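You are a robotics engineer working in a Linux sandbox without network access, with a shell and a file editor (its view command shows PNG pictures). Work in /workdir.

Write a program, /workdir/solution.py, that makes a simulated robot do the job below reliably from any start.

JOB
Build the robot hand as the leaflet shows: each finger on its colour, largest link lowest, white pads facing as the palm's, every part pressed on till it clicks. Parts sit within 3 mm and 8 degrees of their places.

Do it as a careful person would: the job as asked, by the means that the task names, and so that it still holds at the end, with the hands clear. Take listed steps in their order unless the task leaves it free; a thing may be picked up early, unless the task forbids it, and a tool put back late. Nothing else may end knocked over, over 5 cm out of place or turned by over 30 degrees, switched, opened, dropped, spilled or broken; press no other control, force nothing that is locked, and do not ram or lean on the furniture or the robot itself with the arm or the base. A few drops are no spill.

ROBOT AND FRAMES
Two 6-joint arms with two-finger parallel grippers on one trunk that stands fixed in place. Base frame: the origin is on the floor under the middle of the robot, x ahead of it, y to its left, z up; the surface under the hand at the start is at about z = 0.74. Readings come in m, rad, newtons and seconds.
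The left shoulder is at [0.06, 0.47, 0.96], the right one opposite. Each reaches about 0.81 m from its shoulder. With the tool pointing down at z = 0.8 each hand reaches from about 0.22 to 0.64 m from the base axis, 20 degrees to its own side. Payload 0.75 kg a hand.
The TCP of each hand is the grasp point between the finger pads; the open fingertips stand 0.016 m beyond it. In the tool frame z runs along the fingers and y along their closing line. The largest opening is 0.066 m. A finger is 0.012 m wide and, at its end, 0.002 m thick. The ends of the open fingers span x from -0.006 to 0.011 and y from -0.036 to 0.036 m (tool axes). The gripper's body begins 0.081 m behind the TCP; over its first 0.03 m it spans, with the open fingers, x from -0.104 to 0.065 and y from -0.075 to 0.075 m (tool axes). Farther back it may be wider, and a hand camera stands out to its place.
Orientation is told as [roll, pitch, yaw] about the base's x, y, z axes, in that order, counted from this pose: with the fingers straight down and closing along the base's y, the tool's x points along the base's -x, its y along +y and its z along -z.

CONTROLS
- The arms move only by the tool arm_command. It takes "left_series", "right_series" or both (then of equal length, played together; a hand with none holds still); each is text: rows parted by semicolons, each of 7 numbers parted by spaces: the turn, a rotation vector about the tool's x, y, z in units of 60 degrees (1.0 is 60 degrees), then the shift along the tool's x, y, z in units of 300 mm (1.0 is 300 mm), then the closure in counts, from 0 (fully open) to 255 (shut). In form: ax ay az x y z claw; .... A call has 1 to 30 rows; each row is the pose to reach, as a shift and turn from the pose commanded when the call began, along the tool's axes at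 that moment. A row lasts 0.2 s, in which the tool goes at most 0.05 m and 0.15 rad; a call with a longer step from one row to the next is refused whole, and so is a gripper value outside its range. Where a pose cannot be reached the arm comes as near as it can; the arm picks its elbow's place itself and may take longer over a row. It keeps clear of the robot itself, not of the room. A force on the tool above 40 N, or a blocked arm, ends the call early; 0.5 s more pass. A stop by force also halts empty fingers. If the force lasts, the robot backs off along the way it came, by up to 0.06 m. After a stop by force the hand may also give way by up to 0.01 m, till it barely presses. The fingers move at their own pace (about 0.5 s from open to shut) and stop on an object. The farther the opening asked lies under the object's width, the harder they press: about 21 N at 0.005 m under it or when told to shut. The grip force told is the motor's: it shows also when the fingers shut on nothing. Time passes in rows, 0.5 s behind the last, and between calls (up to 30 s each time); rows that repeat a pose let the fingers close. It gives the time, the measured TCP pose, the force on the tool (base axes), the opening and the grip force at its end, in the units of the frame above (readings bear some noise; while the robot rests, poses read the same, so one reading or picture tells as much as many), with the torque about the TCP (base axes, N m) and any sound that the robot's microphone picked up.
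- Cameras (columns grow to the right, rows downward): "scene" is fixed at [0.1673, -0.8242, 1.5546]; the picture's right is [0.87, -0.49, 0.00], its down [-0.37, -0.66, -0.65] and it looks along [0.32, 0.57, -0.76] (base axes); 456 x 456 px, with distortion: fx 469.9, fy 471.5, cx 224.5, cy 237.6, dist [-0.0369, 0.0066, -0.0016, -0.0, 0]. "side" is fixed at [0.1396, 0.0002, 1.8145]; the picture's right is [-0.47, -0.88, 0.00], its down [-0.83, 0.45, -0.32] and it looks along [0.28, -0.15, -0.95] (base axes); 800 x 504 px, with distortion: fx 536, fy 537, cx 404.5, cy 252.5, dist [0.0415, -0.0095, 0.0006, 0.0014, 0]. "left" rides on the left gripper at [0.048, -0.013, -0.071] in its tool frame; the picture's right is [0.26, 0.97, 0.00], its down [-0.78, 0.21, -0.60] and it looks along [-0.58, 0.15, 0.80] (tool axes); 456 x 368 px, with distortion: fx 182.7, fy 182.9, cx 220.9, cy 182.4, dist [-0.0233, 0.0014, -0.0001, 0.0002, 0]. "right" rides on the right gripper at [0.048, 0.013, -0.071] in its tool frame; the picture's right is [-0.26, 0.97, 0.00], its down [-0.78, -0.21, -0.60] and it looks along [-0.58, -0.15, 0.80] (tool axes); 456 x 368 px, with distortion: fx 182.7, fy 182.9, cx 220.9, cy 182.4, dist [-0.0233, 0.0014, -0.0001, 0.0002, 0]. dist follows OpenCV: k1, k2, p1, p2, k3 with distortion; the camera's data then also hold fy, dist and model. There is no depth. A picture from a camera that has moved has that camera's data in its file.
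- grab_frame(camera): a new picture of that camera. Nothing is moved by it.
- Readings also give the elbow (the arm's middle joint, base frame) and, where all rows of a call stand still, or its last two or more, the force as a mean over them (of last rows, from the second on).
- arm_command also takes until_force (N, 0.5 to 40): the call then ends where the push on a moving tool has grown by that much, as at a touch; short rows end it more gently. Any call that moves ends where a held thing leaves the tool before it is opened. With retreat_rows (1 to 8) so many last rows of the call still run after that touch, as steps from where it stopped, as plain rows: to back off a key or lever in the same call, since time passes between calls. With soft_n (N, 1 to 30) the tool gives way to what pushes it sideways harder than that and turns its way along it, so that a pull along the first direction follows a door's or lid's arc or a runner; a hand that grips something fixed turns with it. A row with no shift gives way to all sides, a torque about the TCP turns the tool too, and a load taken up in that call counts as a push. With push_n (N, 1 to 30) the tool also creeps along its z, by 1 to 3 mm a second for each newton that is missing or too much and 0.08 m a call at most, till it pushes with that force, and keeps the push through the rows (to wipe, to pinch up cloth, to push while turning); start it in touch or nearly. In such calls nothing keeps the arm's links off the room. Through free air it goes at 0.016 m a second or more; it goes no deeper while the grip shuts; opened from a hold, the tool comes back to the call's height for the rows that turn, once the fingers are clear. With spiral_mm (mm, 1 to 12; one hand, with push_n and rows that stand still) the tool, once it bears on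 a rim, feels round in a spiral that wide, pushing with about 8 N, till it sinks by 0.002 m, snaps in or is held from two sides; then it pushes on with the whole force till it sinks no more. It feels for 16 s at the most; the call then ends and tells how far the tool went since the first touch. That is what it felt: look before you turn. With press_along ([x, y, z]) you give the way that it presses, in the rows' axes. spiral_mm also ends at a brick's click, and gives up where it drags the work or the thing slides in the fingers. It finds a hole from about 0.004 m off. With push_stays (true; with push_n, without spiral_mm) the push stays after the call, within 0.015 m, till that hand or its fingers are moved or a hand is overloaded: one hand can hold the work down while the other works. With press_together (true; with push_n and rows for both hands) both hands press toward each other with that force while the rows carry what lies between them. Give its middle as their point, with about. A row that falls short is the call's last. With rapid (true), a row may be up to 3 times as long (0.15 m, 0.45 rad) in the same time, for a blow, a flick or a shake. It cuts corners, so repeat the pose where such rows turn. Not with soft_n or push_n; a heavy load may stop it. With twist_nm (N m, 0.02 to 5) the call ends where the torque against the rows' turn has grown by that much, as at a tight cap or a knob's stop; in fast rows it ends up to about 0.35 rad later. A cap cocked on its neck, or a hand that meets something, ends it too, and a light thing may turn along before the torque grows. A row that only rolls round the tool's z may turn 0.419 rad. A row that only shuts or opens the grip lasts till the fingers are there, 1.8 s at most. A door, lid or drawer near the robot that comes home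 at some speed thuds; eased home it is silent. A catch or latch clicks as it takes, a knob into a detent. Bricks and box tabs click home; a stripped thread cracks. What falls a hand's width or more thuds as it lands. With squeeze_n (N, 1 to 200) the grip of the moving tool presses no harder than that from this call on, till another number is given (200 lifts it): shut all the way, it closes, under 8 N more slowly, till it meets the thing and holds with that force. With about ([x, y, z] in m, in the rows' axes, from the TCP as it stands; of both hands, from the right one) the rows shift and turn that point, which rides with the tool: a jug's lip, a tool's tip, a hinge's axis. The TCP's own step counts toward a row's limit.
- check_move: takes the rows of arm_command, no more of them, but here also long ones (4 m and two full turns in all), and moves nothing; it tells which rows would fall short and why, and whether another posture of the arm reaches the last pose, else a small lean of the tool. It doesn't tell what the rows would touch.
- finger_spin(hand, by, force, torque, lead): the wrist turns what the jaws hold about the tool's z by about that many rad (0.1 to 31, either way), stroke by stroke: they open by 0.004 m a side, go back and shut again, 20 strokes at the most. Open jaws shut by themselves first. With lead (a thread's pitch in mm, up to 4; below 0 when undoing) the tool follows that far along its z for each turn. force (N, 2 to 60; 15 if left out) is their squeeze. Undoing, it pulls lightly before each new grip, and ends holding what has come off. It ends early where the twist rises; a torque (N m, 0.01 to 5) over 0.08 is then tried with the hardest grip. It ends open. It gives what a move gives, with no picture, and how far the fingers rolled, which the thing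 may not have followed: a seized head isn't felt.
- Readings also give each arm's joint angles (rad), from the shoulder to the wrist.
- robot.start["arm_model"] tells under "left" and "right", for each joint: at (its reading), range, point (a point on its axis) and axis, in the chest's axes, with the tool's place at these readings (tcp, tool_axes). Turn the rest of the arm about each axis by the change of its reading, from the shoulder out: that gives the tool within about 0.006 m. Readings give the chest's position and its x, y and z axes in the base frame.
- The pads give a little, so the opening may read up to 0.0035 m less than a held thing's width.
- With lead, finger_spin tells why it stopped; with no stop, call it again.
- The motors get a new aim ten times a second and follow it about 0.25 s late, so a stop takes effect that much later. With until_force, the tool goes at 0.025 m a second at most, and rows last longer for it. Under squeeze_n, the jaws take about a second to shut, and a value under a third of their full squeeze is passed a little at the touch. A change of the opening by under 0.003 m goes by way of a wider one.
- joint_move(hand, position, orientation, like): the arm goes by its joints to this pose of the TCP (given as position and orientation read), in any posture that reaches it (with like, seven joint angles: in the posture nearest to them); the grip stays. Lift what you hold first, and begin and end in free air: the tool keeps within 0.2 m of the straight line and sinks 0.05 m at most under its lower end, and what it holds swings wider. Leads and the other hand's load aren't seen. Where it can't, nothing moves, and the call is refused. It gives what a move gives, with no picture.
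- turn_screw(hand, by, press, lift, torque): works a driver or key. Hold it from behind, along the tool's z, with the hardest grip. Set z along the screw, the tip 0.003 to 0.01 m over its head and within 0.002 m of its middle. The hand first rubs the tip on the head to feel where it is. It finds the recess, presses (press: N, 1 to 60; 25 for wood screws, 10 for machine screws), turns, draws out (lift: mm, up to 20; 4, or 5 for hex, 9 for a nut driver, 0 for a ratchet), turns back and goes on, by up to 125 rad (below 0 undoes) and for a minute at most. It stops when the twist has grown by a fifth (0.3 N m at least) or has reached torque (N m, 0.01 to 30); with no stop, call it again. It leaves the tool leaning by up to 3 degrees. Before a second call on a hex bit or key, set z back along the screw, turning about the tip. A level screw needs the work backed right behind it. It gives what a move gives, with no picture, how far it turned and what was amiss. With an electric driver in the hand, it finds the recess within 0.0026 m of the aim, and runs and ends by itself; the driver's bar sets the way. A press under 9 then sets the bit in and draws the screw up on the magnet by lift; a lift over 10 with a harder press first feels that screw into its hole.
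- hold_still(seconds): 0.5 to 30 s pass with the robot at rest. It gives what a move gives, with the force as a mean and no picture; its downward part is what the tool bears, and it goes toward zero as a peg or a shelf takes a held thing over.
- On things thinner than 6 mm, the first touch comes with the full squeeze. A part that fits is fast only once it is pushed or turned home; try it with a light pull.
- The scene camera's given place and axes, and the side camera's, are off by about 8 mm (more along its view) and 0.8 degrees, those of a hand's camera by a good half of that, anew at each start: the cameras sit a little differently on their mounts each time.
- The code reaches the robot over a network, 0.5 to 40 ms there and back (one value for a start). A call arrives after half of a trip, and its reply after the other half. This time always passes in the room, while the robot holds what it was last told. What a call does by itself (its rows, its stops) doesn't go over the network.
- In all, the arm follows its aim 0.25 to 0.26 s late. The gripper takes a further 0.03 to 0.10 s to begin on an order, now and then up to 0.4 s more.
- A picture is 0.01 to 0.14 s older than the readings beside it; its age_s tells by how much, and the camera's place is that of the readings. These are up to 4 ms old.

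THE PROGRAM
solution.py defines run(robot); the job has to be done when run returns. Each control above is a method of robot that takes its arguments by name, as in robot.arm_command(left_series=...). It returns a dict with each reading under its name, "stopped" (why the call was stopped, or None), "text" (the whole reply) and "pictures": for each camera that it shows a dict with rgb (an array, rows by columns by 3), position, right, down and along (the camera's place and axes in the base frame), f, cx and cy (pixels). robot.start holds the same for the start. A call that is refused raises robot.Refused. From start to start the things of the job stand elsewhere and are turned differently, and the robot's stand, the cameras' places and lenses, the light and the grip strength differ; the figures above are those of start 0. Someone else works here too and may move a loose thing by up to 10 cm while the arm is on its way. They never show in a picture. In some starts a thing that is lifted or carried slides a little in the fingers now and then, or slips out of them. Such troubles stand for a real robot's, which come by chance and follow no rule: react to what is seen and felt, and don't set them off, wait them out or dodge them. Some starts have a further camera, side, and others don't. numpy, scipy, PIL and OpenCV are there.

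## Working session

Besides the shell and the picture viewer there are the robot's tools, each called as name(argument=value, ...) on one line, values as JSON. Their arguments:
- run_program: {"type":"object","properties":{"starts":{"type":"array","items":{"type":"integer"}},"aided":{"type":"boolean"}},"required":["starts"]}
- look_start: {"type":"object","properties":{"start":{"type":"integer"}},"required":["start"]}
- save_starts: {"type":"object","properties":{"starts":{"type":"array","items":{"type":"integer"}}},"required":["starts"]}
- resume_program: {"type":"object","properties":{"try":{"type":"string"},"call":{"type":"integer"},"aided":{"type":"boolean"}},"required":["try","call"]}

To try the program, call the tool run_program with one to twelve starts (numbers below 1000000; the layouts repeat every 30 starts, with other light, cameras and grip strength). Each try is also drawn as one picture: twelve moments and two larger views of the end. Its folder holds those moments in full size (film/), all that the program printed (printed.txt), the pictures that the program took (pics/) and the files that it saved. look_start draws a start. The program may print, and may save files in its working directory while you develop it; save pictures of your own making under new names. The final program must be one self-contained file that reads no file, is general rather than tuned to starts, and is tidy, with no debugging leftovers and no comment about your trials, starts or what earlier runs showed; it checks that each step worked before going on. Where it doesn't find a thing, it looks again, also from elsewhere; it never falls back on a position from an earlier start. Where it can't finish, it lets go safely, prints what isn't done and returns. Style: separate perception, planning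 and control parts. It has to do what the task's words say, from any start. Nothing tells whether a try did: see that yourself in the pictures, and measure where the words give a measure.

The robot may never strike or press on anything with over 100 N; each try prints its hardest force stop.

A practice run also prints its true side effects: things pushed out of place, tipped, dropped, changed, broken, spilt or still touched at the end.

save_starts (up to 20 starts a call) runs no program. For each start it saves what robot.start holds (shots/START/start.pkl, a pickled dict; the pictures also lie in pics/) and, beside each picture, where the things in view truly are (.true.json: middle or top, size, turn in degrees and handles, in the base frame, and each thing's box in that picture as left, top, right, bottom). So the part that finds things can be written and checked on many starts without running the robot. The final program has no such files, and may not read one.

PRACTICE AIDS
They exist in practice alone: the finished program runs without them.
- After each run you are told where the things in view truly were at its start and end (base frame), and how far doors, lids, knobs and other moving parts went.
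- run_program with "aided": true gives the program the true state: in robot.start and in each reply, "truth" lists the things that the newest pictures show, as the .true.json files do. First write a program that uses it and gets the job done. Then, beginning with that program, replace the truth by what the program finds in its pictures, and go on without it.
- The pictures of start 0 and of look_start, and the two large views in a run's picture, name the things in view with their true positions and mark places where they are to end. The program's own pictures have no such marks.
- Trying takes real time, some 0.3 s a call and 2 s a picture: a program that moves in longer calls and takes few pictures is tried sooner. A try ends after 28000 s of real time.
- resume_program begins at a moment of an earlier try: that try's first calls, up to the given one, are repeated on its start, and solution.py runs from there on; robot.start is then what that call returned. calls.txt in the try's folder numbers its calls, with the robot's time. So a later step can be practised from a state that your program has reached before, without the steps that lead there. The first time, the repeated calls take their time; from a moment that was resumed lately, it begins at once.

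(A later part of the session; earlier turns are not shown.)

```bash
cd /workdir && cat src/60_job.py
```

```text
# ======================================================================================================================
# The job
# ======================================================================================================================

PARKED = {side: backward(side, frame((0.33, y, 1.06), DOWN)) for side, y in zip(SIDES, (0.5, -0.5))}
STEPS_PER_LAYER, PROBES, SEARCHES, SHIFTS_PER_PART = 48, 5, 3, 4
RIM = PEG - 0.0005      # how high over its seat a part bears on the top of the peg
SURE_VOTES = 16
STRAIGHT, TOLERANCE = 0.0018, 0.003     # how far beside its place a fingertip is left, and how far it may be


class Impasse(Exception):
    """The job cannot be finished."""


class Job:
    def __init__(self, robot):
        self.arms = {side: Arm(robot, side) for side in SIDES}
        self.bench = None
        self.sightings = []
        self.setbacks = collections.Counter()
        self.jostled = False    # whether a finger may lean for having been pushed or caught

    # ---- Getting about -----------------------------------------------------------------------------------------------

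    def obstacles(self):
        return Obstacles(self.bench.bodies() if self.bench else [(unseen_shape(), np.eye(4))])

    def travel(self, arm, posture):
        load, arm.bias = (arm.part.shape, arm.held) if arm.part else None, arm.bias / 3
        arm.follow(route(arm.side, arm.joints, posture, max(arm.gap, arm.opening), self.obstacles(), load))

    def is_parked(self, arm):
        return np.abs(arm.joints - PARKED[arm.side]).max() < 0.2

    def park(self, arm):
        if not self.is_parked(arm):
            self.travel(arm, PARKED[arm.side])

    def go(self, arm, posture):
        """Takes the arm to a posture, with the other arm out of its way."""
        for other in self.arms.values():
            if other is not arm:
                self.park(other)
        self.travel(arm, posture)

    # ---- Looking -----------------------------------------------------------------------------------------------------

    def look_at(self, target, distances, slope=25 * DEGREE, bearing=None):
        """Brings a camera to see the target, at about this slope from the upright. Gives the arm, or None."""
        options = []
        for arm in self.arms.values():
            postures, eyes = viewpoints(arm.side, target, distances)
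            sights = unit(eyes - target)
            costs = (strain(postures) + 0.3 * np.abs(postures - arm.joints).max(1) + 0.3 * self.is_parked(arm)
                     + 2 * np.abs(np.arccos(sights[:, 2]) - slope) + 3 * length(eyes - target))
            if bearing is not None:
                costs -= 4 * np.abs(sights @ bearing)
            options += zip(costs, itertools.repeat(arm), postures, eyes)
        obstacles = self.obstacles()
        screens = [body for body in self.bench.bodies() if length(body[1][:3, 3] - target) > 0.04] if self.bench else []
        screens.append((trunk_shape(), np.eye(4)))
        for _, arm, posture, eye in sorted(options, key=lambda option: option[0])[:250]:
            hidden = cast(screens, eye, unit(target - eye)[None])[0][0] < length(target - eye) - 0.02
            if not hidden and obstacles.room(arm.side, posture, OPEN_GAP) > 0.025:
                arm.opening = OPEN_GAP
                self.go(arm, posture)
                return arm
        return None

    def observe(self, arm):
        view = arm.view()
        return view, self.bench.observe(view, arm.bodies)

    def shoot_palm(self, arm, shots):
        """Takes a picture for the survey. Gives the palm's pose if it shows the palm."""
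        picture = arm.picture()
        if arm.mount_share < 0.97:
            mount, share = find_eye(picture, arm.side, arm.gap)
            if share > arm.mount_share:
                arm.eye, arm.mount, arm.mount_share = mount, mount, share
        view = View(picture, arm.tool @ arm.eye)
        palm = find_palm(view, arm.jaws)
        shots.append((arm, arm.reading, view, palm is not None))
        if palm is not None:
            self.sightings.append(Sighting(arm.side, arm.reading, inverse(view.camera) @ palm, palm_shape().centre))
        return palm

    def circle_palm(self):
        """Finds the palm, and looks at it from many sides with both hands. Gives the shots."""
        shots = []
        for y, x in itertools.product((-0.05, 0.15, -0.25, 0.35, -0.45), (0.42, 0.32)):
            arm = self.look_at(np.array([x, y, TABLE + 0.06]), (0.3, 0.38))
            palm = self.shoot_palm(arm, shots) if arm else None
            if palm is not None:
                break
        else:
            raise Impasse("the palm is not to be seen")
        obstacles = self.obstacles()
        for arm in sorted(self.arms.values(), key=self.is_parked):
            postures, _ = viewpoints(arm.side, apply(palm, palm_shape().centre), (0.24, 0.32))
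            postures = postures[[obstacles.room(arm.side, posture, OPEN_GAP) > 0.025 for posture in postures]]
            for posture in spread_out(postures, 8):
                self.go(arm, posture)
                self.shoot_palm(arm, shots)
        return shots

    def survey(self):
        """Finds the cameras' mounts, the palm, the joints' zero errors, the leaflet and the parts. Gives the bench."""
        def posed(arm, reading, view, _):
            tool = forward(arm.side, reading + arm.errors)
            view.camera = tool @ arm.eye
            return view, [(jaws_shape(round(OPEN_GAP * 1000)), tool)]

        for arm in self.arms.values():
            arm.synchronise()
        shots = self.circle_palm()
        palm, middle = self.calibrate(), palm_shape().centre
        for arm, reading, *rest in [shot for shot in shots if not shot[3]]:
            view, hand = posed(arm, reading, *rest)
            motion, share = find_assembly(view, [(palm_shape(), palm)], hand, apply(palm, middle), 0.012)
            if share > 0.6 and view.inside(view.project(apply(palm, middle))):
                self.sightings.append(Sighting(arm.side, reading, inverse(view.camera) @ motion @ palm, middle))
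        palm = self.calibrate()
        for aside in (-0.25, 0.25, 0, None):
            views = [posed(*shot) for shot in shots]
            masks = [(view, view.open_mask(hand + [(palm_shape(), palm)])) for view, hand in views]
            leaflet = find_leaflet(masks, palm)
            if leaflet is not None or aside is None:
                break
            arm = self.look_at(palm[:3, 3] + (0.2, aside, 0), (0.34, 0.42), 45 * DEGREE)
            if arm:
                self.shoot_palm(arm, shots)
        self.bench = Bench(palm, leaflet)
        for view, hand in views:
            self.bench.observe(view, hand)
        self.search(lambda: not self.bench.lacking(), palm[:3, 3])
        note_bench(self, "survey")
        return self.bench

    def calibrate(self):
        errors, eyes, palm = calibrate(self.sightings, {side: arm.mount for side, arm in self.arms.items()})
        for side, arm in self.arms.items():
            arm.errors, arm.eye = errors[side], eyes[side]
        if self.bench:
            self.bench.move_palm(palm)
        note_calibration(self, palm)
        return palm

    def search(self, found, near):
        """Looks at the places on the table that have not been sighted, the nearest first, till found() holds."""
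        bench = self.bench
        while not found() and not bench.sighted.all():
            cell = np.where(bench.sighted, np.inf, length(bench.cells - near)).argmin()
            bench.sighted[cell], place = True, bench.cells[cell]
            covered = min(shape.clearance(apply(inverse(pose), [place]))[0] for shape, pose in bench.fixtures) < 0.01
            arm = None if covered else self.look_at(place, (0.26, 0.34))
            if arm:
                self.observe(arm)

    def study(self, part):
        """Looks at a part slantwise from two sides, to tell for sure what it is and how it rests."""
        looks, bearing = [], part.pose[:3, 1 if part.upright else 2]
        for _ in range(2):
            arm = self.look_at(part.centre, (0.15, 0.19, 0.25), 45 * DEGREE, bearing)
            if arm is None:
                break
            view, mask = self.observe(arm)
            if part not in self.bench.loose:
                return
            looks.append((view, mask, [arm.jaws] + self.bench.bodies(but=part)))
            bearing = unit(np.cross(Z, view.eye - part.centre))
        if looks:
            identify(looks, part)
            self.bench.forget_doubles(part)
        part.doubtful, part.studied = False, True
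        note("studied", str(part), 1000 * part.centre, part.upright, part.votes)

    def look_in_hand(self, arm, view, others):
        """Finds how the part sits in the jaws now."""
        pose, share = find_in_hand(view, *arm.bodies, others, not arm.grasp.square)
        note_in_hand(arm, pose, share)
        if share > 0.4:
            arm.held = inverse(arm.tool) @ pose
        arm.grasp = grasp_in_hand(arm.grasp, arm.part.kind, arm.held)

    def look_at_seat(self, arm, seat):
        """Finds how the part sits in the jaws, and where its seat is: by all that is built, then by its support."""
        bench, view = self.bench, arm.view()
        offset, share = find_assembly(view, bench.assembly, arm.bodies, seat[:3, 3])
        note("assembly", share, 1000 * (offset @ seat - seat)[:3, 3], np.degrees(turn_of(offset[:3, :3])))
        if share > 0.7:
            point = apply(inverse(bench.palm), seat[:3, 3])
            self.sightings.append(Sighting(arm.side, arm.reading, inverse(view.camera) @ offset @ bench.palm, point))
        bodies = moved(bench.assembly, offset)
        self.look_in_hand(arm, view, bodies)
        below = [i for i, part in enumerate(bench.seated, 1) if length((part.pose - seat)[:2, 3]) < 0.02]
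        if below:
            lean, share = best_fit(view, [bodies.pop(below[-1])], arm.bodies + bodies, shifts(0.005), 0.6,
                                   shift=(0.003, 0.003, 0.0003), turn=(0.025, 0.025, 0.015), reach=6, pivot=seat[:3, 3])
            note("support", share, 1000 * (lean @ offset @ seat - offset @ seat)[:3, 3])
            offset = lean @ offset if share > 0.6 else offset
        return frame(apply(offset, seat[:3, 3]), turned(Z * turn_of(offset[:3, :3])[2]) @ seat[:3, :3])

    def inspect(self):
        """Looks at the hand slantwise from several sides. Gives, by colour, how far each finger's top is off."""
        bench, looks = self.bench, []
        fingers = {colour: [part.body for part in bench.finger(colour)] for colour in COLOURS if bench.finger(colour)}
        for bearing in (X + 1.3 * Y, X, X - 1.6 * Y):
            arm = self.look_at(apply(bench.palm, (0.025, 0, 0.15)), (0.2, 0.25, 0.3), 55 * DEGREE, unit(bearing))
            if arm:
                looks.append(list(find_leans(arm.view(), bench.assembly[0], list(fingers.values()), arm.bodies)))
        if len(looks) < 2:
            raise Mishap("the hand cannot be looked at from two sides")
        note_leans(fingers, looks)
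        return {colour: joint_shift(its_looks) for colour, its_looks in zip(fingers, zip(*looks))}

    # ---- Handling a part ---------------------------------------------------------------------------------------------

    def plan(self, part, colour, later=None, held=None, keep=None, firmness=0):
        """The part's next step, or None. The grasp to keep is favoured; the others cost more by the firmness."""
        def surcharge(grasp):
            change = -0.6 if grasp is keep else firmness
            return self.setbacks[grasp.way] + 0.2 * self.is_parked(self.arms[grasp.side]) + change

        return plan(self.bench, part, seat_of(self.bench.palm, colour, part.kind), surcharge, held, later)

    def approach(self, part, colour, step, later):
        """Hovers over the part and plans anew from what the camera shows, till the plan holds. Gives it, or None."""
        name = str(part)
        for changes in range(5):
            arm = self.arms[step.grasp.side]
            posture = backward(arm.side, hovering(step.source @ step.grasp.tool))
            arm.opening = OPEN_GAP if self.obstacles().room(arm.side, posture, OPEN_GAP) > 0.008 else step.grasp.gap
            self.go(arm, posture)
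            part.weight *= 0.3
            view, mask = self.observe(arm)
            if part not in self.bench.loose or str(part) != name:
                return None
            share = examine(view, mask, part, [arm.jaws] + self.bench.bodies(but=part))
            unsure = part.upright and part.kind is not FINGERTIP and part.votes[1:].max() > -SURE_VOTES
            if part.doubtful or not part.studied and (unsure or share < 0.5):
                note("doubt", name, part.doubtful, unsure, share)
                self.study(part)
                return None
            if share < 0.3:
                self.setbacks[step.grasp.way] += 1
            else:
                part.weight = max(part.weight, 20 * share)
            step = self.plan(part, colour, later, keep=step.grasp, firmness=changes ** 2)
            if step is None:
                return None
            off = inverse(arm.tool) @ hovering(step.source @ step.grasp.tool)
            near = step.grasp.side == arm.side and length(off[:3, 3]) < 0.025 and length(turn_of(off[:3, :3])) < 0.3
            if share >= 0.3 and near:
                return step
        self.setbacks[step.grasp.way] += 1
        part.doubtful = share < 0.3
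        return None

    def pick(self, arm, part, step):
        grip = step.source @ step.grasp.tool
        note_step(self, part, step)
        top = apply(part.pose, part.shape.corners)[:, 2].max() - apply(grip, PINCH)[2]
        arm.opening = step.grasp.gap
        arm.come_down(raised(grip, max(top - 0.006, 0.015)), 0.0025)
        arm.move(grip, GENTLE, free=False)
        note_state(arm, "grip", grip, PINCH)
        if arm.miss(grip)[2] > 0.006:
            raise Mishap("the jaws came down on something")
        arm.set_jaws(0)
        if not step.grasp.width - 0.0035 < arm.gap < step.grasp.span + 0.002:
            raise Mishap("the jaws did not meet the part's width")
        self.bench.loose.remove(part)
        arm.part, arm.grasp, arm.held = part, step.grasp, inverse(arm.tool) @ step.source
        arm.held[1, 3] = inverse(step.grasp.tool)[1, 3]
        self.jostled |= arm.draw_up(raised(grip, HOVER))

    def let_go(self, arm, height):
        arm.relax()
        arm.part = None
        arm.set_jaws(arm.grasp.gap)
        arm.move(raised(arm.tool, height))

    def put_down(self, arm, spot):
        part, goal = arm.part, spot @ inverse(arm.held)
        self.bench.shunned.append(spot[:3, 3])
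        arm.move(raised(goal, 0.01))
        arm.move(raised(goal, -0.002), GENTLE, free=False)
        note_state(arm, "down", goal, arm.held[:3, 3])
        if arm.miss(goal)[2] > 0.008:
            raise Mishap("the part does not come down on the table")
        self.bench.shunned.pop()
        part.pose = resting(part.kind, spot[:3, :3], apply(arm.tool @ arm.held, part.shape.centre))
        part.doubtful, part.studied = not part.upright, False
        self.bench.loose.append(part)
        self.let_go(arm, HOVER)

    def seat(self, arm, seat, seen):
        """Feels for the peg round the place where the seat was seen, till the part clicks on. Whether it did."""
        part, grasp, tried, rim = arm.part, arm.grasp, [], None
        for _ in range(PROBES):
            goal, foot = seen @ inverse(arm.held), arm.held[:3, 3]
            if rim is not None:
                ray = unit(arm.tool[:3, :3] @ (arm.eye[:3, 3] - foot))
                rise = np.clip(apply(rim, foot)[2] - seen[2, 3] - RIM, -0.004, 0.004)
                aim = next_aim(seen[:3, 3] + rise * ray / max(ray[2], 0.7), [apply(tool, foot) for tool in tried])
                goal = frame(aim - seen[:3, 3]) @ goal
                note("retry", 1000 * rise, 1000 * (aim - seen[:3, 3]))
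            if arm.press_on(goal):
                part.pose = seat
                self.bench.seated.append(part)
                self.let_go(arm, PEEP)
                return True
            rim = arm.tool
            tried.append(goal)
            arm.move(raised(goal, 0.022))
            seen = self.look_at_seat(arm, seat)
            if not arm.grasp.square or has_slid(grasp, arm.grasp):
                break
        arm.move(raised(arm.tool, PEEP))
        return False

    def deliver(self, arm, colour, step, later=None):
        """Brings the held part to the step's target; to another, if it has slid, won't click or the spot is taken."""
        part = arm.part
        for _ in range(6):
            if step is None:
                break
            goal = step.target @ inverse(arm.held)
            self.go(arm, backward(arm.side, raised(goal, PEEP) if step.final else hovering(goal)))
            if step.final:
                seen = self.look_at_seat(arm, step.target)
                if not has_slid(step.grasp, arm.grasp):
                    if self.seat(arm, step.target, seen):
                        return
                    self.bench.misses.update([arm.side, arm.grasp.way])
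                    arm.grasp.square, self.jostled = False, True
            else:
                view = arm.view()
                self.look_in_hand(arm, view, self.bench.bodies())
                self.bench.observe(view, arm.bodies)
                if not has_slid(step.grasp, arm.grasp) and self.obstacles().clearance(part.shape, step.target) > 0.015:
                    return self.put_down(arm, step.target)
            step = self.plan(part, colour, later, held=arm.grasp)
            note("replanned", step and (step.final, step.cost))
        raise Mishap("there is no place for the held part")

    def carry(self, part, colour, step, later=None):
        """Takes the part one step further."""
        step = self.approach(part, colour, step, later)
        if step:
            arm = self.arms[step.grasp.side]
            try:
                self.pick(arm, part, step)
            except Mishap:
                self.setbacks[step.grasp.way] += 1
                part.doubtful = True
                raise
            self.deliver(arm, colour, step, later)

    def straighten(self, colour, shift):
        """Takes a finger whose top is off by this much, brings it upright and presses it down."""
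        bench, top = self.bench, self.bench.finger(colour)[-1]
        finger = [part.body for part in bench.finger(colour)]
        rest = [body for body in bench.assembly if not any(body[1] is pose for _, pose in finger)]
        finger = moved(finger, leaning(finger, shift))
        others = Obstacles(rest + finger[:-1] + bench.bodies()[len(bench.assembly):])
        stances = Stances(square_grasps(top.kind), alike(top.kind, frame(shift) @ top.pose), others, PEEP)
        step = best_step(stances.charged(lambda grasp: self.setbacks[grasp.way]), stances)
        if step is None:
            return
        arm, grip = self.arms[step.grasp.side], step.source @ step.grasp.tool
        note_step(self, top, step)
        self.setbacks[step.grasp.way] += 0.5
        arm.grasp, arm.opening = step.grasp, step.grasp.gap
        self.go(arm, backward(arm.side, raised(grip, PEEP)))
        offset, _ = find_assembly(arm.view(), rest + finger, arm.bodies, top.centre)
        note("assembly", 1000 * (apply(offset, top.centre) - top.centre), 1000 * shift)
        grip = frame(apply(offset, top.centre) - top.centre) @ grip
        arm.come_down(grip, 0.0012)
        across = grip[:3, 1]
        goal = frame(across * (across @ (grip - arm.tool)[:3, 3]) - shift) @ arm.tool
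        note_state(arm, "round", grip, PINCH)
        arm.set_jaws(0)
        if arm.gap > step.grasp.width - 0.0035:
            arm.press_at(goal)
        self.let_go(arm, PEEP)

    def recover(self):
        """After a mishap: frees the arms, and stands down the part that one may still hold."""
        for arm in self.arms.values():
            if arm.part and arm.gap < arm.grasp.width - 0.008:
                self.bench.lost_at[str(arm.part)], arm.part = arm.tool[:3, 3], None
            if arm.part is None and arm.opening == 0:
                arm.opening = min(arm.gap + 2 * JAW_SPARE, OPEN_GAP) if arm.gap > 0.015 else OPEN_GAP / 2
            if not self.is_parked(arm):
                arm.set_jaws(arm.opening)
                arm.lift(0.04)
                arm.synchronise()
        if self.bench:
            self.bench.tumbled = True
        for arm in self.arms.values():
            if arm.part:
                arm.grasp = dataclasses.replace(arm.grasp, square=False)
                colour = self.bench.fingers_for(arm.part)[0]
                self.deliver(arm, colour, self.plan(arm.part, colour, held=arm.grasp))

    def attempt(self, task, *arguments):
        """Does a task; after a mishap, brings the arms back into a state from which work can go on."""
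        for action in [functools.partial(task, *arguments)] + [self.recover] * 4:
            try:
                return action()
            except Mishap as mishap:
                note("MISHAP", mishap)
                last = mishap
        raise Impasse(last)

    def insist(self, task):
        """Attempts a task till it gives a result."""
        for _ in range(3):
            result = self.attempt(task)
            if result is not None:
                return result
        raise Impasse(f"the arms are hindered when they are to {task.__name__} the hand")

    # ---- The order of work -------------------------------------------------------------------------------------------

    def keep_track(self):
        """Looks for one part that has gone missing, or at one that is in doubt. Whether there was none."""
        for kind, colour in self.bench.lacking():
            if not self.setbacks[name_of(kind, colour)]:
                self.look_for(kind, colour)
                return False
        for part in self.bench.wanted():
            if part.doubtful:
                self.study(part)
                return False
        return True

    def make_room(self):
        """Moves away one part that the growing fingers would put out of reach. Whether there was none."""
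        bench = self.bench
        for part in sorted(bench.wanted(), key=lambda part: -part.weight):
            if length(part.centre - bench.palm[:3, 3]) > 0.3 or self.setbacks[part] >= SHIFTS_PER_PART:
                continue
            later, now = obstacles_at_turn_of(bench, part), Obstacles(bench.bodies(but=part))
            cost = taking_cost(part, later, square_grasps(part.kind))
            if cost > 2.5 and cost >= taking_cost(part, now, square_grasps(part.kind)) + 1:
                note("room", str(part), 1000 * part.centre, float(cost), float(part.weight))
                self.setbacks[part] += 1
                colour = bench.fingers_for(part)[0]
                step = self.plan(part, colour, later)
                if step:
                    self.carry(part, colour, step, later)
                    return False
                if not part.studied:
                    self.study(part)
                    return False
        return True

    def clear_round(self, part):
        """Moves away the nearest loose part that can be taken, if one is near. Whether one was."""
        bench = self.bench
        for other in sorted(bench.wanted(), key=lambda other: length(other.centre - part.centre)):
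            if other is not part and length(other.centre - part.centre) < 0.14:
                colour, later = bench.fingers_for(other)[0], Obstacles(bench.bodies(but=other))
                step = self.plan(other, colour, later)
                if step:
                    self.carry(other, colour, step, later)
                    return True
        return False

    def advance(self, kind):
        """Does the next thing for this layer."""
        bench = self.bench
        for colour in bench.open_seats(kind):
            steps = [(self.plan(part, colour), part) for part in bench.candidates(kind, colour)]
            steps = [(step, part) for step, part in steps if step]
            if steps:
                step, part = min(steps, key=lambda pair: pair[0].cost)
                return self.carry(part, colour, step)
            if not bench.candidates(kind, colour):
                return self.look_for(kind, colour)
        stuck = [part for part in bench.wanted() if part.kind is kind]
        for part in stuck:
            if not part.studied:
                return self.study(part)
        if not any(self.clear_round(part) for part in stuck):
            min(stuck, key=lambda part: part.weight).hopeless = True

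    def look_for(self, kind, colour):
        """Searches the table for a part that is missing; then has a closer look at all that might be it."""
        bench, name = self.bench, name_of(kind, colour)
        if self.setbacks[name] >= SEARCHES:
            raise Impasse(f"no {name} is to be found within reach")
        bench.sighted[:], bench.tumbled = False, True
        self.search(lambda: not bench.lacks(kind, colour), bench.lost_at.get(name, bench.palm[:3, 3]))
        self.setbacks[name] += bench.lacks(kind, colour)
        for part in sorted(bench.loose, key=lambda part: part.weight):
            alike_in_colour = part.colour == (WHITE if kind is FINGERTIP else colour)
            if alike_in_colour and part in bench.loose and bench.lacks(kind, colour):
                part.hopeless = False
                self.study(part)

    def build_layer(self, kind):
        for _ in range(STEPS_PER_LAYER):
            if self.bench.open_seats(kind) and self.attempt(self.keep_track) and self.attempt(self.make_room):
                self.attempt(self.advance, kind)
            if self.jostled and kind is not KNUCKLE:
                self.true_up()
        if self.bench.open_seats(kind):
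            raise Impasse(f"not every {kind.name} would go on")
        self.calibrate()
        note_bench(self, kind.name)

    def true_up(self):
        """Checks the hand, and straightens the fingers that lean. Gives the colours of those that are still off."""
        self.jostled = False
        for rounds_left in (4, 3, 2, 1, 0):
            leans = self.insist(self.inspect)
            off = [colour for colour in leans if length(leans[colour]) > (STRAIGHT if rounds_left else TOLERANCE)]
            if not off or not rounds_left:
                return off
            for colour in off:
                self.attempt(self.straighten, colour, leans[colour])

    def build(self):
        self.insist(self.survey)
        for kind in LAYERS:
            self.build_layer(kind)
        off = self.true_up()
        if off:
            raise Impasse(f"not every finger stands upright ({', '.join(COLOURS[colour] for colour in off)})")

    def finish(self):
        """Leaves the hands empty and clear of the work."""
        for arm in sorted(self.arms.values(), key=lambda arm: arm.part is None):
            if arm.part:
                with contextlib.suppress(Mishap):
                    arm.lower_to_touch()
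                with contextlib.suppress(Mishap):
                    self.let_go(arm, HOVER)
            for _ in range(2):
                with contextlib.suppress(Mishap, Impasse):
                    self.attempt(self.park, arm)

    def undone(self):
        """The parts that are not on the hand."""
        return [f"{COLOURS[colour]} {kind.name}" for kind in LAYERS
                for colour in (self.bench.open_seats(kind) if self.bench else COLOURS)]


def run(robot):
    job = Job(robot)
    try:
        job.build()
        print("The hand is built.")
    except Impasse as impasse:
        print(f"Not done: {impasse}. Parts that are not on the hand: {', '.join(job.undone()) or 'none'}.")
    finally:
        job.finish()
```

```bash
cd /workdir && sed -n 1,330p src/30_perception.py
```

```text
# ======================================================================================================================
# Perception
# ======================================================================================================================

CHROMA = np.array([[1, -0.5, -0.5], [-0.5, 1, -0.5], [-0.5, -0.5, 1], [0.5, 0.5, -1]], np.float32)
GAMMA = 1.5


class View:
    """A white-balanced picture with its camera.

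    shares tells how much of each pixel is of each stuff. Edges are sought in the signals, which are about linear in
    the light: signal 0 is the brightness, signals 1 to 4 are the colours.
    """

    def __init__(self, picture, camera):
        self.camera = camera
        self.focal = np.array([picture["f"], picture.get("fy", picture["f"])])
        self.middle = np.array([picture["cx"], picture["cy"]])
        self.distortion = np.array(picture.get("dist", np.zeros(5)), float)
        image = picture["rgb"].astype(np.float32)
        plain = image[::3, ::3].reshape(-1, 3)
        plain = plain[(plain.min(1) > 45) & (plain.max(1) < 245)]
        image /= np.median(plain / plain.mean(1, keepdims=True), 0) * np.median(plain.mean(1))
        chroma = image @ CHROMA.T
        self.image, self.light, self.size = image, image.mean(2), np.array(image.shape[1::-1])
        self.signals = [image ** GAMMA @ weights for weights in (np.full(3, 1 / 3, np.float32), *CHROMA)]
        strength = np.clip((chroma.max(2) / np.maximum(image.max(2), 0.25) - 0.22) / 0.2, 0, 1)
        self.shares = {colour: strength * (chroma.argmax(2) == colour - 1) for colour in COLOURS}
        self.shares[DARK] = (1 - strength) * np.clip((0.62 - self.light) / 0.25, 0, 1)
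        self.shares[WHITE] = 1 - strength - self.shares[DARK]

    @property
    def eye(self):
        return self.camera[:3, 3]

    def project(self, points):
        """Pixels of points in the base frame; points behind or far beside the camera land outside the picture."""
        local = (points - self.eye) @ self.camera[:3, :3]
        depth = np.maximum(local[..., 2], np.maximum(length(local[..., :2]) / 2.2, 1e-9))
        x, y = local[..., 0] / depth, local[..., 1] / depth
        k1, k2, p1, p2, k3 = self.distortion
        r = x * x + y * y
        gain = 1 + r * (k1 + r * (k2 + r * k3))
        bent = [x * gain + 2 * p1 * x * y + p2 * (r + 2 * x * x), y * gain + p1 * (r + 2 * y * y) + 2 * p2 * x * y]
        return np.stack(bent, -1) * self.focal + self.middle

    def rays(self, pixels):
        matrix = np.array([[self.focal[0], 0, self.middle[0]], [0, self.focal[1], self.middle[1]], [0, 0, 1]])
        flat = cv2.undistortPoints(np.asarray(pixels, float).reshape(-1, 1, 2), matrix, self.distortion).reshape(-1, 2)
        return unit(np.column_stack([flat, np.ones(len(flat))])) @ self.camera[:3, :3].T

    def inside(self, pixels, margin=1):
        return ((pixels >= margin) & (pixels <= self.size - 1 - margin)).all(-1)

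    def at_height(self, rays, height):
        return self.eye + rays * ((height - self.eye[2]) / np.minimum(rays[..., 2:], -0.05))

    def open_mask(self, bodies):
        """1 where none of these bodies can hide a part on the table."""
        columns, rows = np.meshgrid(*[np.arange(1.5, n, 4) for n in self.size])
        rays = self.rays(np.dstack([columns, rows]))
        distance, stuff = cast(bodies, self.eye, rays)
        hides = (stuff == UNKNOWN) | (self.eye[2] + rays[:, 2] * np.minimum(distance, 9) > TABLE + 0.02) & (stuff > 0)
        mask = cv2.resize(1 - hides.reshape(rows.shape).astype(np.float32), None, fx=4, fy=4)
        return (mask[:self.size[1], :self.size[0]] > 0.9).astype(np.float32)


def sample(image, pixels, mode=cv2.INTER_LINEAR):
    """The image at a two-dimensional array of pixels; 0 outside."""
    return cv2.remap(image, pixels.astype(np.float32), None, mode)


# ---- Fitting a model to the edges in a picture -----------------------------------------------------------------------

def outline(view, shape, pose):
    """Points about 2.5 pixels apart on the silhouette and sharp edges of a body, with the edges' directions."""
    front = shape.planes[:, :3] @ apply(inverse(pose), view.eye) + shape.planes[:, 3] > 0
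    one, other = front[shape.faces].T
    sharp = shape.planes[shape.faces, :3].prod(1).sum(1) < 0.3
    edges = apply(pose, shape.edges[(one != other) | (one & other & sharp)])
    ends = view.project(edges)
    counts = np.clip(np.round(length(ends[:, 0] - ends[:, 1]) / 2.5), 1, 60).astype(int)
    edge = np.repeat(np.arange(len(edges)), counts)
    share = (np.arange(len(edge)) - np.repeat(np.cumsum(counts) - counts, counts) + 0.5) / counts[edge]
    direction = edges[edge, 1] - edges[edge, 0]
    return edges[edge, 0] + direction * share[:, None], direction


def expected_steps(stuff):
    """From the stuff met across each edge (six probes): the signal that steps there, the step's sign, and its worth."""
    before, after = stuff[:, 2], stuff[:, 3]
    signal, sign, worth = np.zeros(len(stuff), int), np.zeros(len(stuff)), np.zeros(len(stuff))
    coloured = [(side >= RED) & (side <= YELLOW) for side in (before, after)]
    is_before, is_after = stuff == before[:, None], stuff == after[:, None]
    even_before, even_after = is_before[:, :3].all(1), is_after[:, 3:].all(1)
    grey = even_before & even_after & ~coloured[0] & ~coloured[1] & (before != after)
    worth[grey] = 0.6
    sign[grey] = ((before == DARK) * 1.0 - (after == DARK))[grey]
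    fold = is_before.all(1) & coloured[0]
    signal[fold], worth[fold] = before[fold], 0.3
    ends = coloured[0] & even_before & ~is_before[:, 3:].any(1)
    signal[ends], sign[ends], worth[ends] = before[ends], -1, 1
    begins = coloured[1] & even_after & ~is_after[:, :3].any(1)
    signal[begins], sign[begins], worth[begins] = after[begins], 1, 1
    worth[((stuff == METAL) | (stuff == UNKNOWN)).any(1) & ~ends & ~begins] = 0
    return signal, sign, worth


def edge_slopes(view, lines, normals, signal, sign):
    """How steeply the picture steps, in the way that is expected, at each pixel of the lines across the edges.

    A colour in deep shade gives a faint signal, so a step in brightness adds to it where the colour's share ends.
    """
    def slopes(image, its):
        along = normals[its, None, ::-1] * (-1, 1)
        profile = sum(sample(image, lines[its] + along * beside, cv2.INTER_CUBIC) for beside in (-0.8, 0, 0.8)) / 3
        return profile[:, 4:] + profile[:, 3:-1] - profile[:, 1:-3] - profile[:, :-4]

    slope = np.zeros((len(lines), lines.shape[1] - 4))
    for i in np.unique(signal):
        its = signal == i
        step, way = slopes(view.signals[i], its), sign[its, None]
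        slope[its] = np.where(way == 0, np.abs(step), step * way)
        if i in COLOURS:
            before, after = (sample(view.shares[i], lines[its, 2:-2] + normals[its, None] * far) for far in (-2, 2))
            slope[its] += 0.3 * np.abs(slopes(view.signals[0], its)) * np.clip(way * (after - before), 0, 1)
    return slope


def match_edges(view, bodies, others, reach):
    """Searches across the bodies' visible edges. Gives points, normals, offsets in pixels, worths and firmness."""
    points, directions = (np.vstack(part) for part in zip(*[outline(view, *body) for body in bodies]))
    seen = view.inside(view.project(points), 4)
    sight = points[seen] - view.eye
    seen[seen] = cast(bodies + others, view.eye, unit(sight))[0] > length(sight) - 3e-4
    if seen.sum() < 8:
        return None
    points, pixels = points[seen], view.project(points[seen])
    normals = unit(view.project(points + directions[seen] * 1e-3) - pixels + 1e-15)[:, ::-1] * (-1, 1)
    probes = pixels[:, None] + normals[:, None] * np.array([-2.4, -1.4, -0.3, 0.3, 1.4, 2.4])[:, None]
    signal, sign, worth = expected_steps(cast(bodies + others, view.eye, view.rays(probes))[1].reshape(-1, 6))
    steps = np.arange(-reach - 1.5, reach + 1.51, 0.5)
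    slope = edge_slopes(view, pixels[:, None] + normals[:, None] * steps[:, None], normals, signal, sign)
    left, mid, right, steps = slope[:, :-2], slope[:, 1:-1], slope[:, 2:], steps[3:-3]
    peaks = mid * (mid >= left) * (mid > right)
    best = np.arange(len(points)), (peaks * np.exp(-0.5 * (steps / reach) ** 2)).argmax(1)
    bend = np.minimum(left[best] - 2 * mid[best] + right[best], -1e-9)
    offsets = steps[best[1]] + 0.25 * np.clip((left[best] - right[best]) / bend, -1, 1)
    return points, normals, offsets, worth, np.clip((peaks[best] - 0.03) / 0.1, 0, 1)


def fit(view, bodies, others, shift, turn, reach, axes=np.eye(3), pivot=None):
    """Moves the bodies as one till their edges meet the picture's; the other bodies only hide them.

    shift and turn tell how far off they may be along and about the axes, reach how many pixels that makes.
    Gives the motion, and the share of the visible edges that are met.
    """
    pivot = apply(bodies[0][1], bodies[0][0].centre) if pivot is None else pivot
    both = np.kron(np.eye(2), axes)
    prior = both @ np.diag(np.concatenate([shift * np.ones(3), turn * np.ones(3)]) ** -2.0) @ both.T
    state, motion, share = np.zeros(6), np.eye(4), 0.0
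    for reach in [r for r in (16, 12, 9, 6, 4, 3) if r <= reach] + [2, 2]:
        matches = match_edges(view, moved(bodies, motion), others, reach)
        if matches is None:
            return np.eye(4), 0.0
        points, normals, offsets, worth, firmness = matches
        pixels = view.project(points)
        gain = ((view.project(points + 1e-6 * np.eye(3)[:, None]) - pixels) * normals).sum(2).T / 1e-6
        jacobian = np.column_stack([gain, np.cross(points - pivot - state[:3], gain)])
        step = np.zeros(6)
        for scale in reach / np.array([2, 3, 5, 5]):
            weights = worth * firmness / (1 + ((offsets - jacobian @ step) / scale) ** 2) ** 2 / (2 * scale) ** 2
            step = np.linalg.solve(jacobian.T @ (jacobian * weights[:, None]) + prior,
                                   jacobian.T @ (weights * offsets) - prior @ state)
        state += step
        motion = frame(pivot + state[:3], turned(state[3:])) @ frame(-pivot)
        share = (worth * firmness * (np.abs(offsets - jacobian @ step) < 1)).sum() / max(worth.sum(), 8)
    return motion, share


def best_fit(view, bodies, others, guesses, enough, **spread):
    """Fits from one guess (a motion) after the other till one is good enough. Gives the best."""
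    best = np.eye(4), -1.0
    for guess in guesses:
        motion, share = fit(view, moved(bodies, guess), others, **spread)
        if share > best[1] + 0.05:
            best = motion @ guess, share
        if share >= enough:
            break
    return best


def shifts(distance):
    """Guesses for a body that stands where it is believed to, or this far beside."""
    return [frame(distance * way) for way in (0 * Z, X, -X, Y, -Y)]


def find_eye(picture, side, gap):
    """The hand camera's true pose in the tool frame, from the jaws in its picture, and how well they were met."""
    view = View(picture, nominal_eye(side))
    motion, share = best_fit(view, [(jaws_shape(round(gap * 1000, 1), DARK), np.eye(4))], [], shifts(0.004), 1.0,
                             shift=0.005, turn=0.004, reach=12)
    return inverse(motion) @ view.camera, share


# ---- The palm and the leaflet ----------------------------------------------------------------------------------------

def socket_rows(view):
    """Pixels of four spots that lie like the palm's red, green, blue and yellow patches, the likeliest first."""
    patches = np.array(list(SOCKETS.values())) / 1000
    spots = []
    for colour, height in zip(SOCKETS, patches[:, 1]):
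        _, _, sizes, pixels = cv2.connectedComponentsWithStats((view.shares[colour] > 0.5).astype(np.uint8))
        pixels = pixels[1:][sizes[1:, cv2.CC_STAT_AREA] > 25]
        if not len(pixels):
            return []
        spots.append(list(zip(pixels, view.at_height(view.rays(pixels), TABLE + height)[:, :2])))
    rows = []
    for red, green, blue in itertools.product(*spots[:3]):
        span = (blue[1] - red[1]) / (patches[2, 0] - patches[0, 0])
        bend = length((red[1] + blue[1]) / 2 - green[1])
        if 0.7 < length(span) < 1.4 and bend < 0.012:
            yellow = min(spots[3], key=lambda spot: length(green[1] + span * patches[3, 0] - spot[1]))
            miss = length(green[1] + span * patches[3, 0] - yellow[1])
            if miss < 0.035:
                pose = frame((*green[1], TABLE), turned(Z * heading(span)))
                rows.append((bend + miss / 3, pose, np.array([red[0], green[0], blue[0], yellow[0]])))
    return [row[1:] for row in sorted(rows, key=lambda row: row[0])]


def find_palm(view, jaws):
    """The bare palm's pose as this camera has it, be the camera some degrees off; or None."""
    patches = np.array([(x, 0, z) for x, z in SOCKETS.values()]) / 1000
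    best, best_share = None, 0.55
    for guess, pixels in socket_rows(view)[:4]:
        def posed(x):
            return guess @ frame(x[:3], turned(x[3:]))

        def misses(x):
            return np.concatenate([(view.project(apply(posed(x), patches)) - pixels).ravel() / 2, x[3:5] / 0.05])

        pose = posed(least_squares(misses, np.zeros(6)).x)
        motion, share = fit(view, [(palm_shape(), pose)], [jaws], shift=0.015, turn=0.08, reach=9)
        if share > best_share:
            best, best_share = motion @ pose, share
    return best


def find_assembly(view, assembly, hand, point, distance=0.007):
    """The motion that takes the palm and its parts to where this view has them, and the share of their edges met."""
    return best_fit(view, assembly, hand, shifts(distance), 0.85, shift=distance, turn=2 * distance, reach=9,
                    pivot=point)


def top_of(finger):
    """The middle of the top part of a finger, which is a list of bodies from the lowest up."""
    return apply(finger[-1][1], finger[-1][0].centre)


def leaning(finger, shift):
    """The motion that tilts a finger about its socket, so that its top part shifts by this much."""
    socket = finger[0][1][:3, 3]
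    return turned_about(socket, np.cross(Z, shift) / (top_of(finger) - socket)[2])


def find_leans(view, palm, fingers, hand):
    """For each finger: the line of sight to its top, that top's shift beside all the rest, and the evidence for it."""
    whole, _ = find_assembly(view, sum(fingers, [palm]), hand, fingers[0][0][1][:3, 3])
    for finger in fingers:
        rest, top = sum([other for other in fingers if other is not finger], [palm]), top_of(finger)
        offset = fit(view, moved(rest, whole), hand + moved(finger, whole), shift=0.002, turn=0.008, reach=3)[0] @ whole
        finger, others = moved(finger, offset), hand + moved(rest, offset)
        socket = finger[0][1][:3, 3]
        lean, _ = best_fit(view, finger, others, [leaning(finger, guess[:3, 3]) for guess in shifts(0.01)], 0.55,
                           shift=0.0005, turn=(0.04, 0.04, 0.005), reach=6, pivot=socket)
        matches, evidence = match_edges(view, moved(finger, lean), others, 2), 0.0
        if matches:
            points, _, offsets, worth, firmness = matches
            evidence = (worth * firmness * (np.abs(offsets) < 1) * ((points - socket)[:, 2] / 0.1) ** 2).sum()
        yield unit(top - view.eye), apply(inverse(offset) @ lean @ offset, top) - top, evidence


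def joint_shift(looks):
    """The level shift that best meets some looks at a finger; each of them is sure across its line of sight."""
    weights, total = 0.3 * np.eye(2), np.zeros(2)
    for sight, shift, evidence in looks:
        weight = evidence * (np.eye(2) - 0.9 * np.outer(sight[:2], sight[:2]) / max(sight[:2] @ sight[:2], 0.3))
        weights, total = weights + weight, total + weight @ shift[:2]
    return np.append(np.linalg.solve(weights, total), 0)


def find_leaflet(views, palm):
    """The leaflet's pose, by its white rim against the table, from (view, open mask) pairs; or None."""
    half, up = LEAFLET_WIDTH / 2, np.array([np.sin(LEAFLET_LEAN), 0, np.cos(LEAFLET_LEAN)])
    foot, flank = np.linspace(-half + 0.01, half - 0.01, 16)[:, None] * Y, np.linspace(0.01, 0.15, 6)[:, None] * up
    rim = np.vstack([foot, flank + half * Y, flank - half * Y])
    inward = np.vstack([np.tile(up, (len(foot), 1)), np.tile(-Y, (len(flank), 1)), np.tile(Y, (len(flank), 1))])
    images = [(view, view.light * mask) for view, mask in views]

    def contrast(places, turn, width):
        pairs = np.vstack([rim + inward * width, rim - inward * width]) @ turned(Z * turn).T
        total = np.zeros(len(places))
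        for view, image in images:
            inner, outer = np.split(sample(image, view.project(places[:, None] + pairs)), 2, axis=1)
            step = np.clip((inner - outer) / (outer + 1e-6), -0.1, 0.25)
            total += (step * (outer > 0.6) * (inner > 0.3)).sum(1)
        return total

    place, turn, score = palm[:3, 3] + 0.25 * X, 0.0, 0.0
    for width, xs, ys, turns in ((0.014, 0.18, 0.45, 0.45), (0.007, 0.02, 0.03, 0.06), (0.004, 0.008, 0.012, 0.025)):
        places = np.mgrid[-xs:xs:width, -ys:ys:1.5 * width, 0:1].reshape(3, -1).T + place
        scores = [(contrast(places, a, width), a) for a in turn + np.arange(-turns, turns + 1e-6, width * 4)]
        score, turn = max(scores, key=lambda pair: pair[0].max())
        place = places[score.argmax()]
    return frame(place, turned(Z * turn)) if score.max() > 4 else None


# ---- Loose parts -----------------------------------------------------------------------------------------------------

CELL, TEMPLATE_CELLS, SHIFT_CELLS = 0.002, 19, 7
TURN_STEPS, SLOPE_STEP, RANGE_STEP = 24, 7.5 * DEGREE, 0.35
SIGHT_HEIGHT, SIGHT_RANGE, LYING_ODDS = 0.02, 0.56, 0.92
PAINTS = {RED: (1.03, 0.35, 0.3), GREEN: (0.28, 0.74, 0.35), BLUE: (0.33, 0.57, 1.08), YELLOW: (1.27, 1.03, 0.22)}
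# Paint and grey of each stuff, on a flank and on top; the table's grey is 1.
SHADES = {RED: ((0.53, 0.07), (0.9, 0.12)), DARK: ((0.02, 0.27), (0.04, 0.36)), WHITE: ((0, 0.74), (0.05, 1.0)),
          METAL: ((0.22, 0.45), (0, 1.3))}


def window(eye, point, cells):
```

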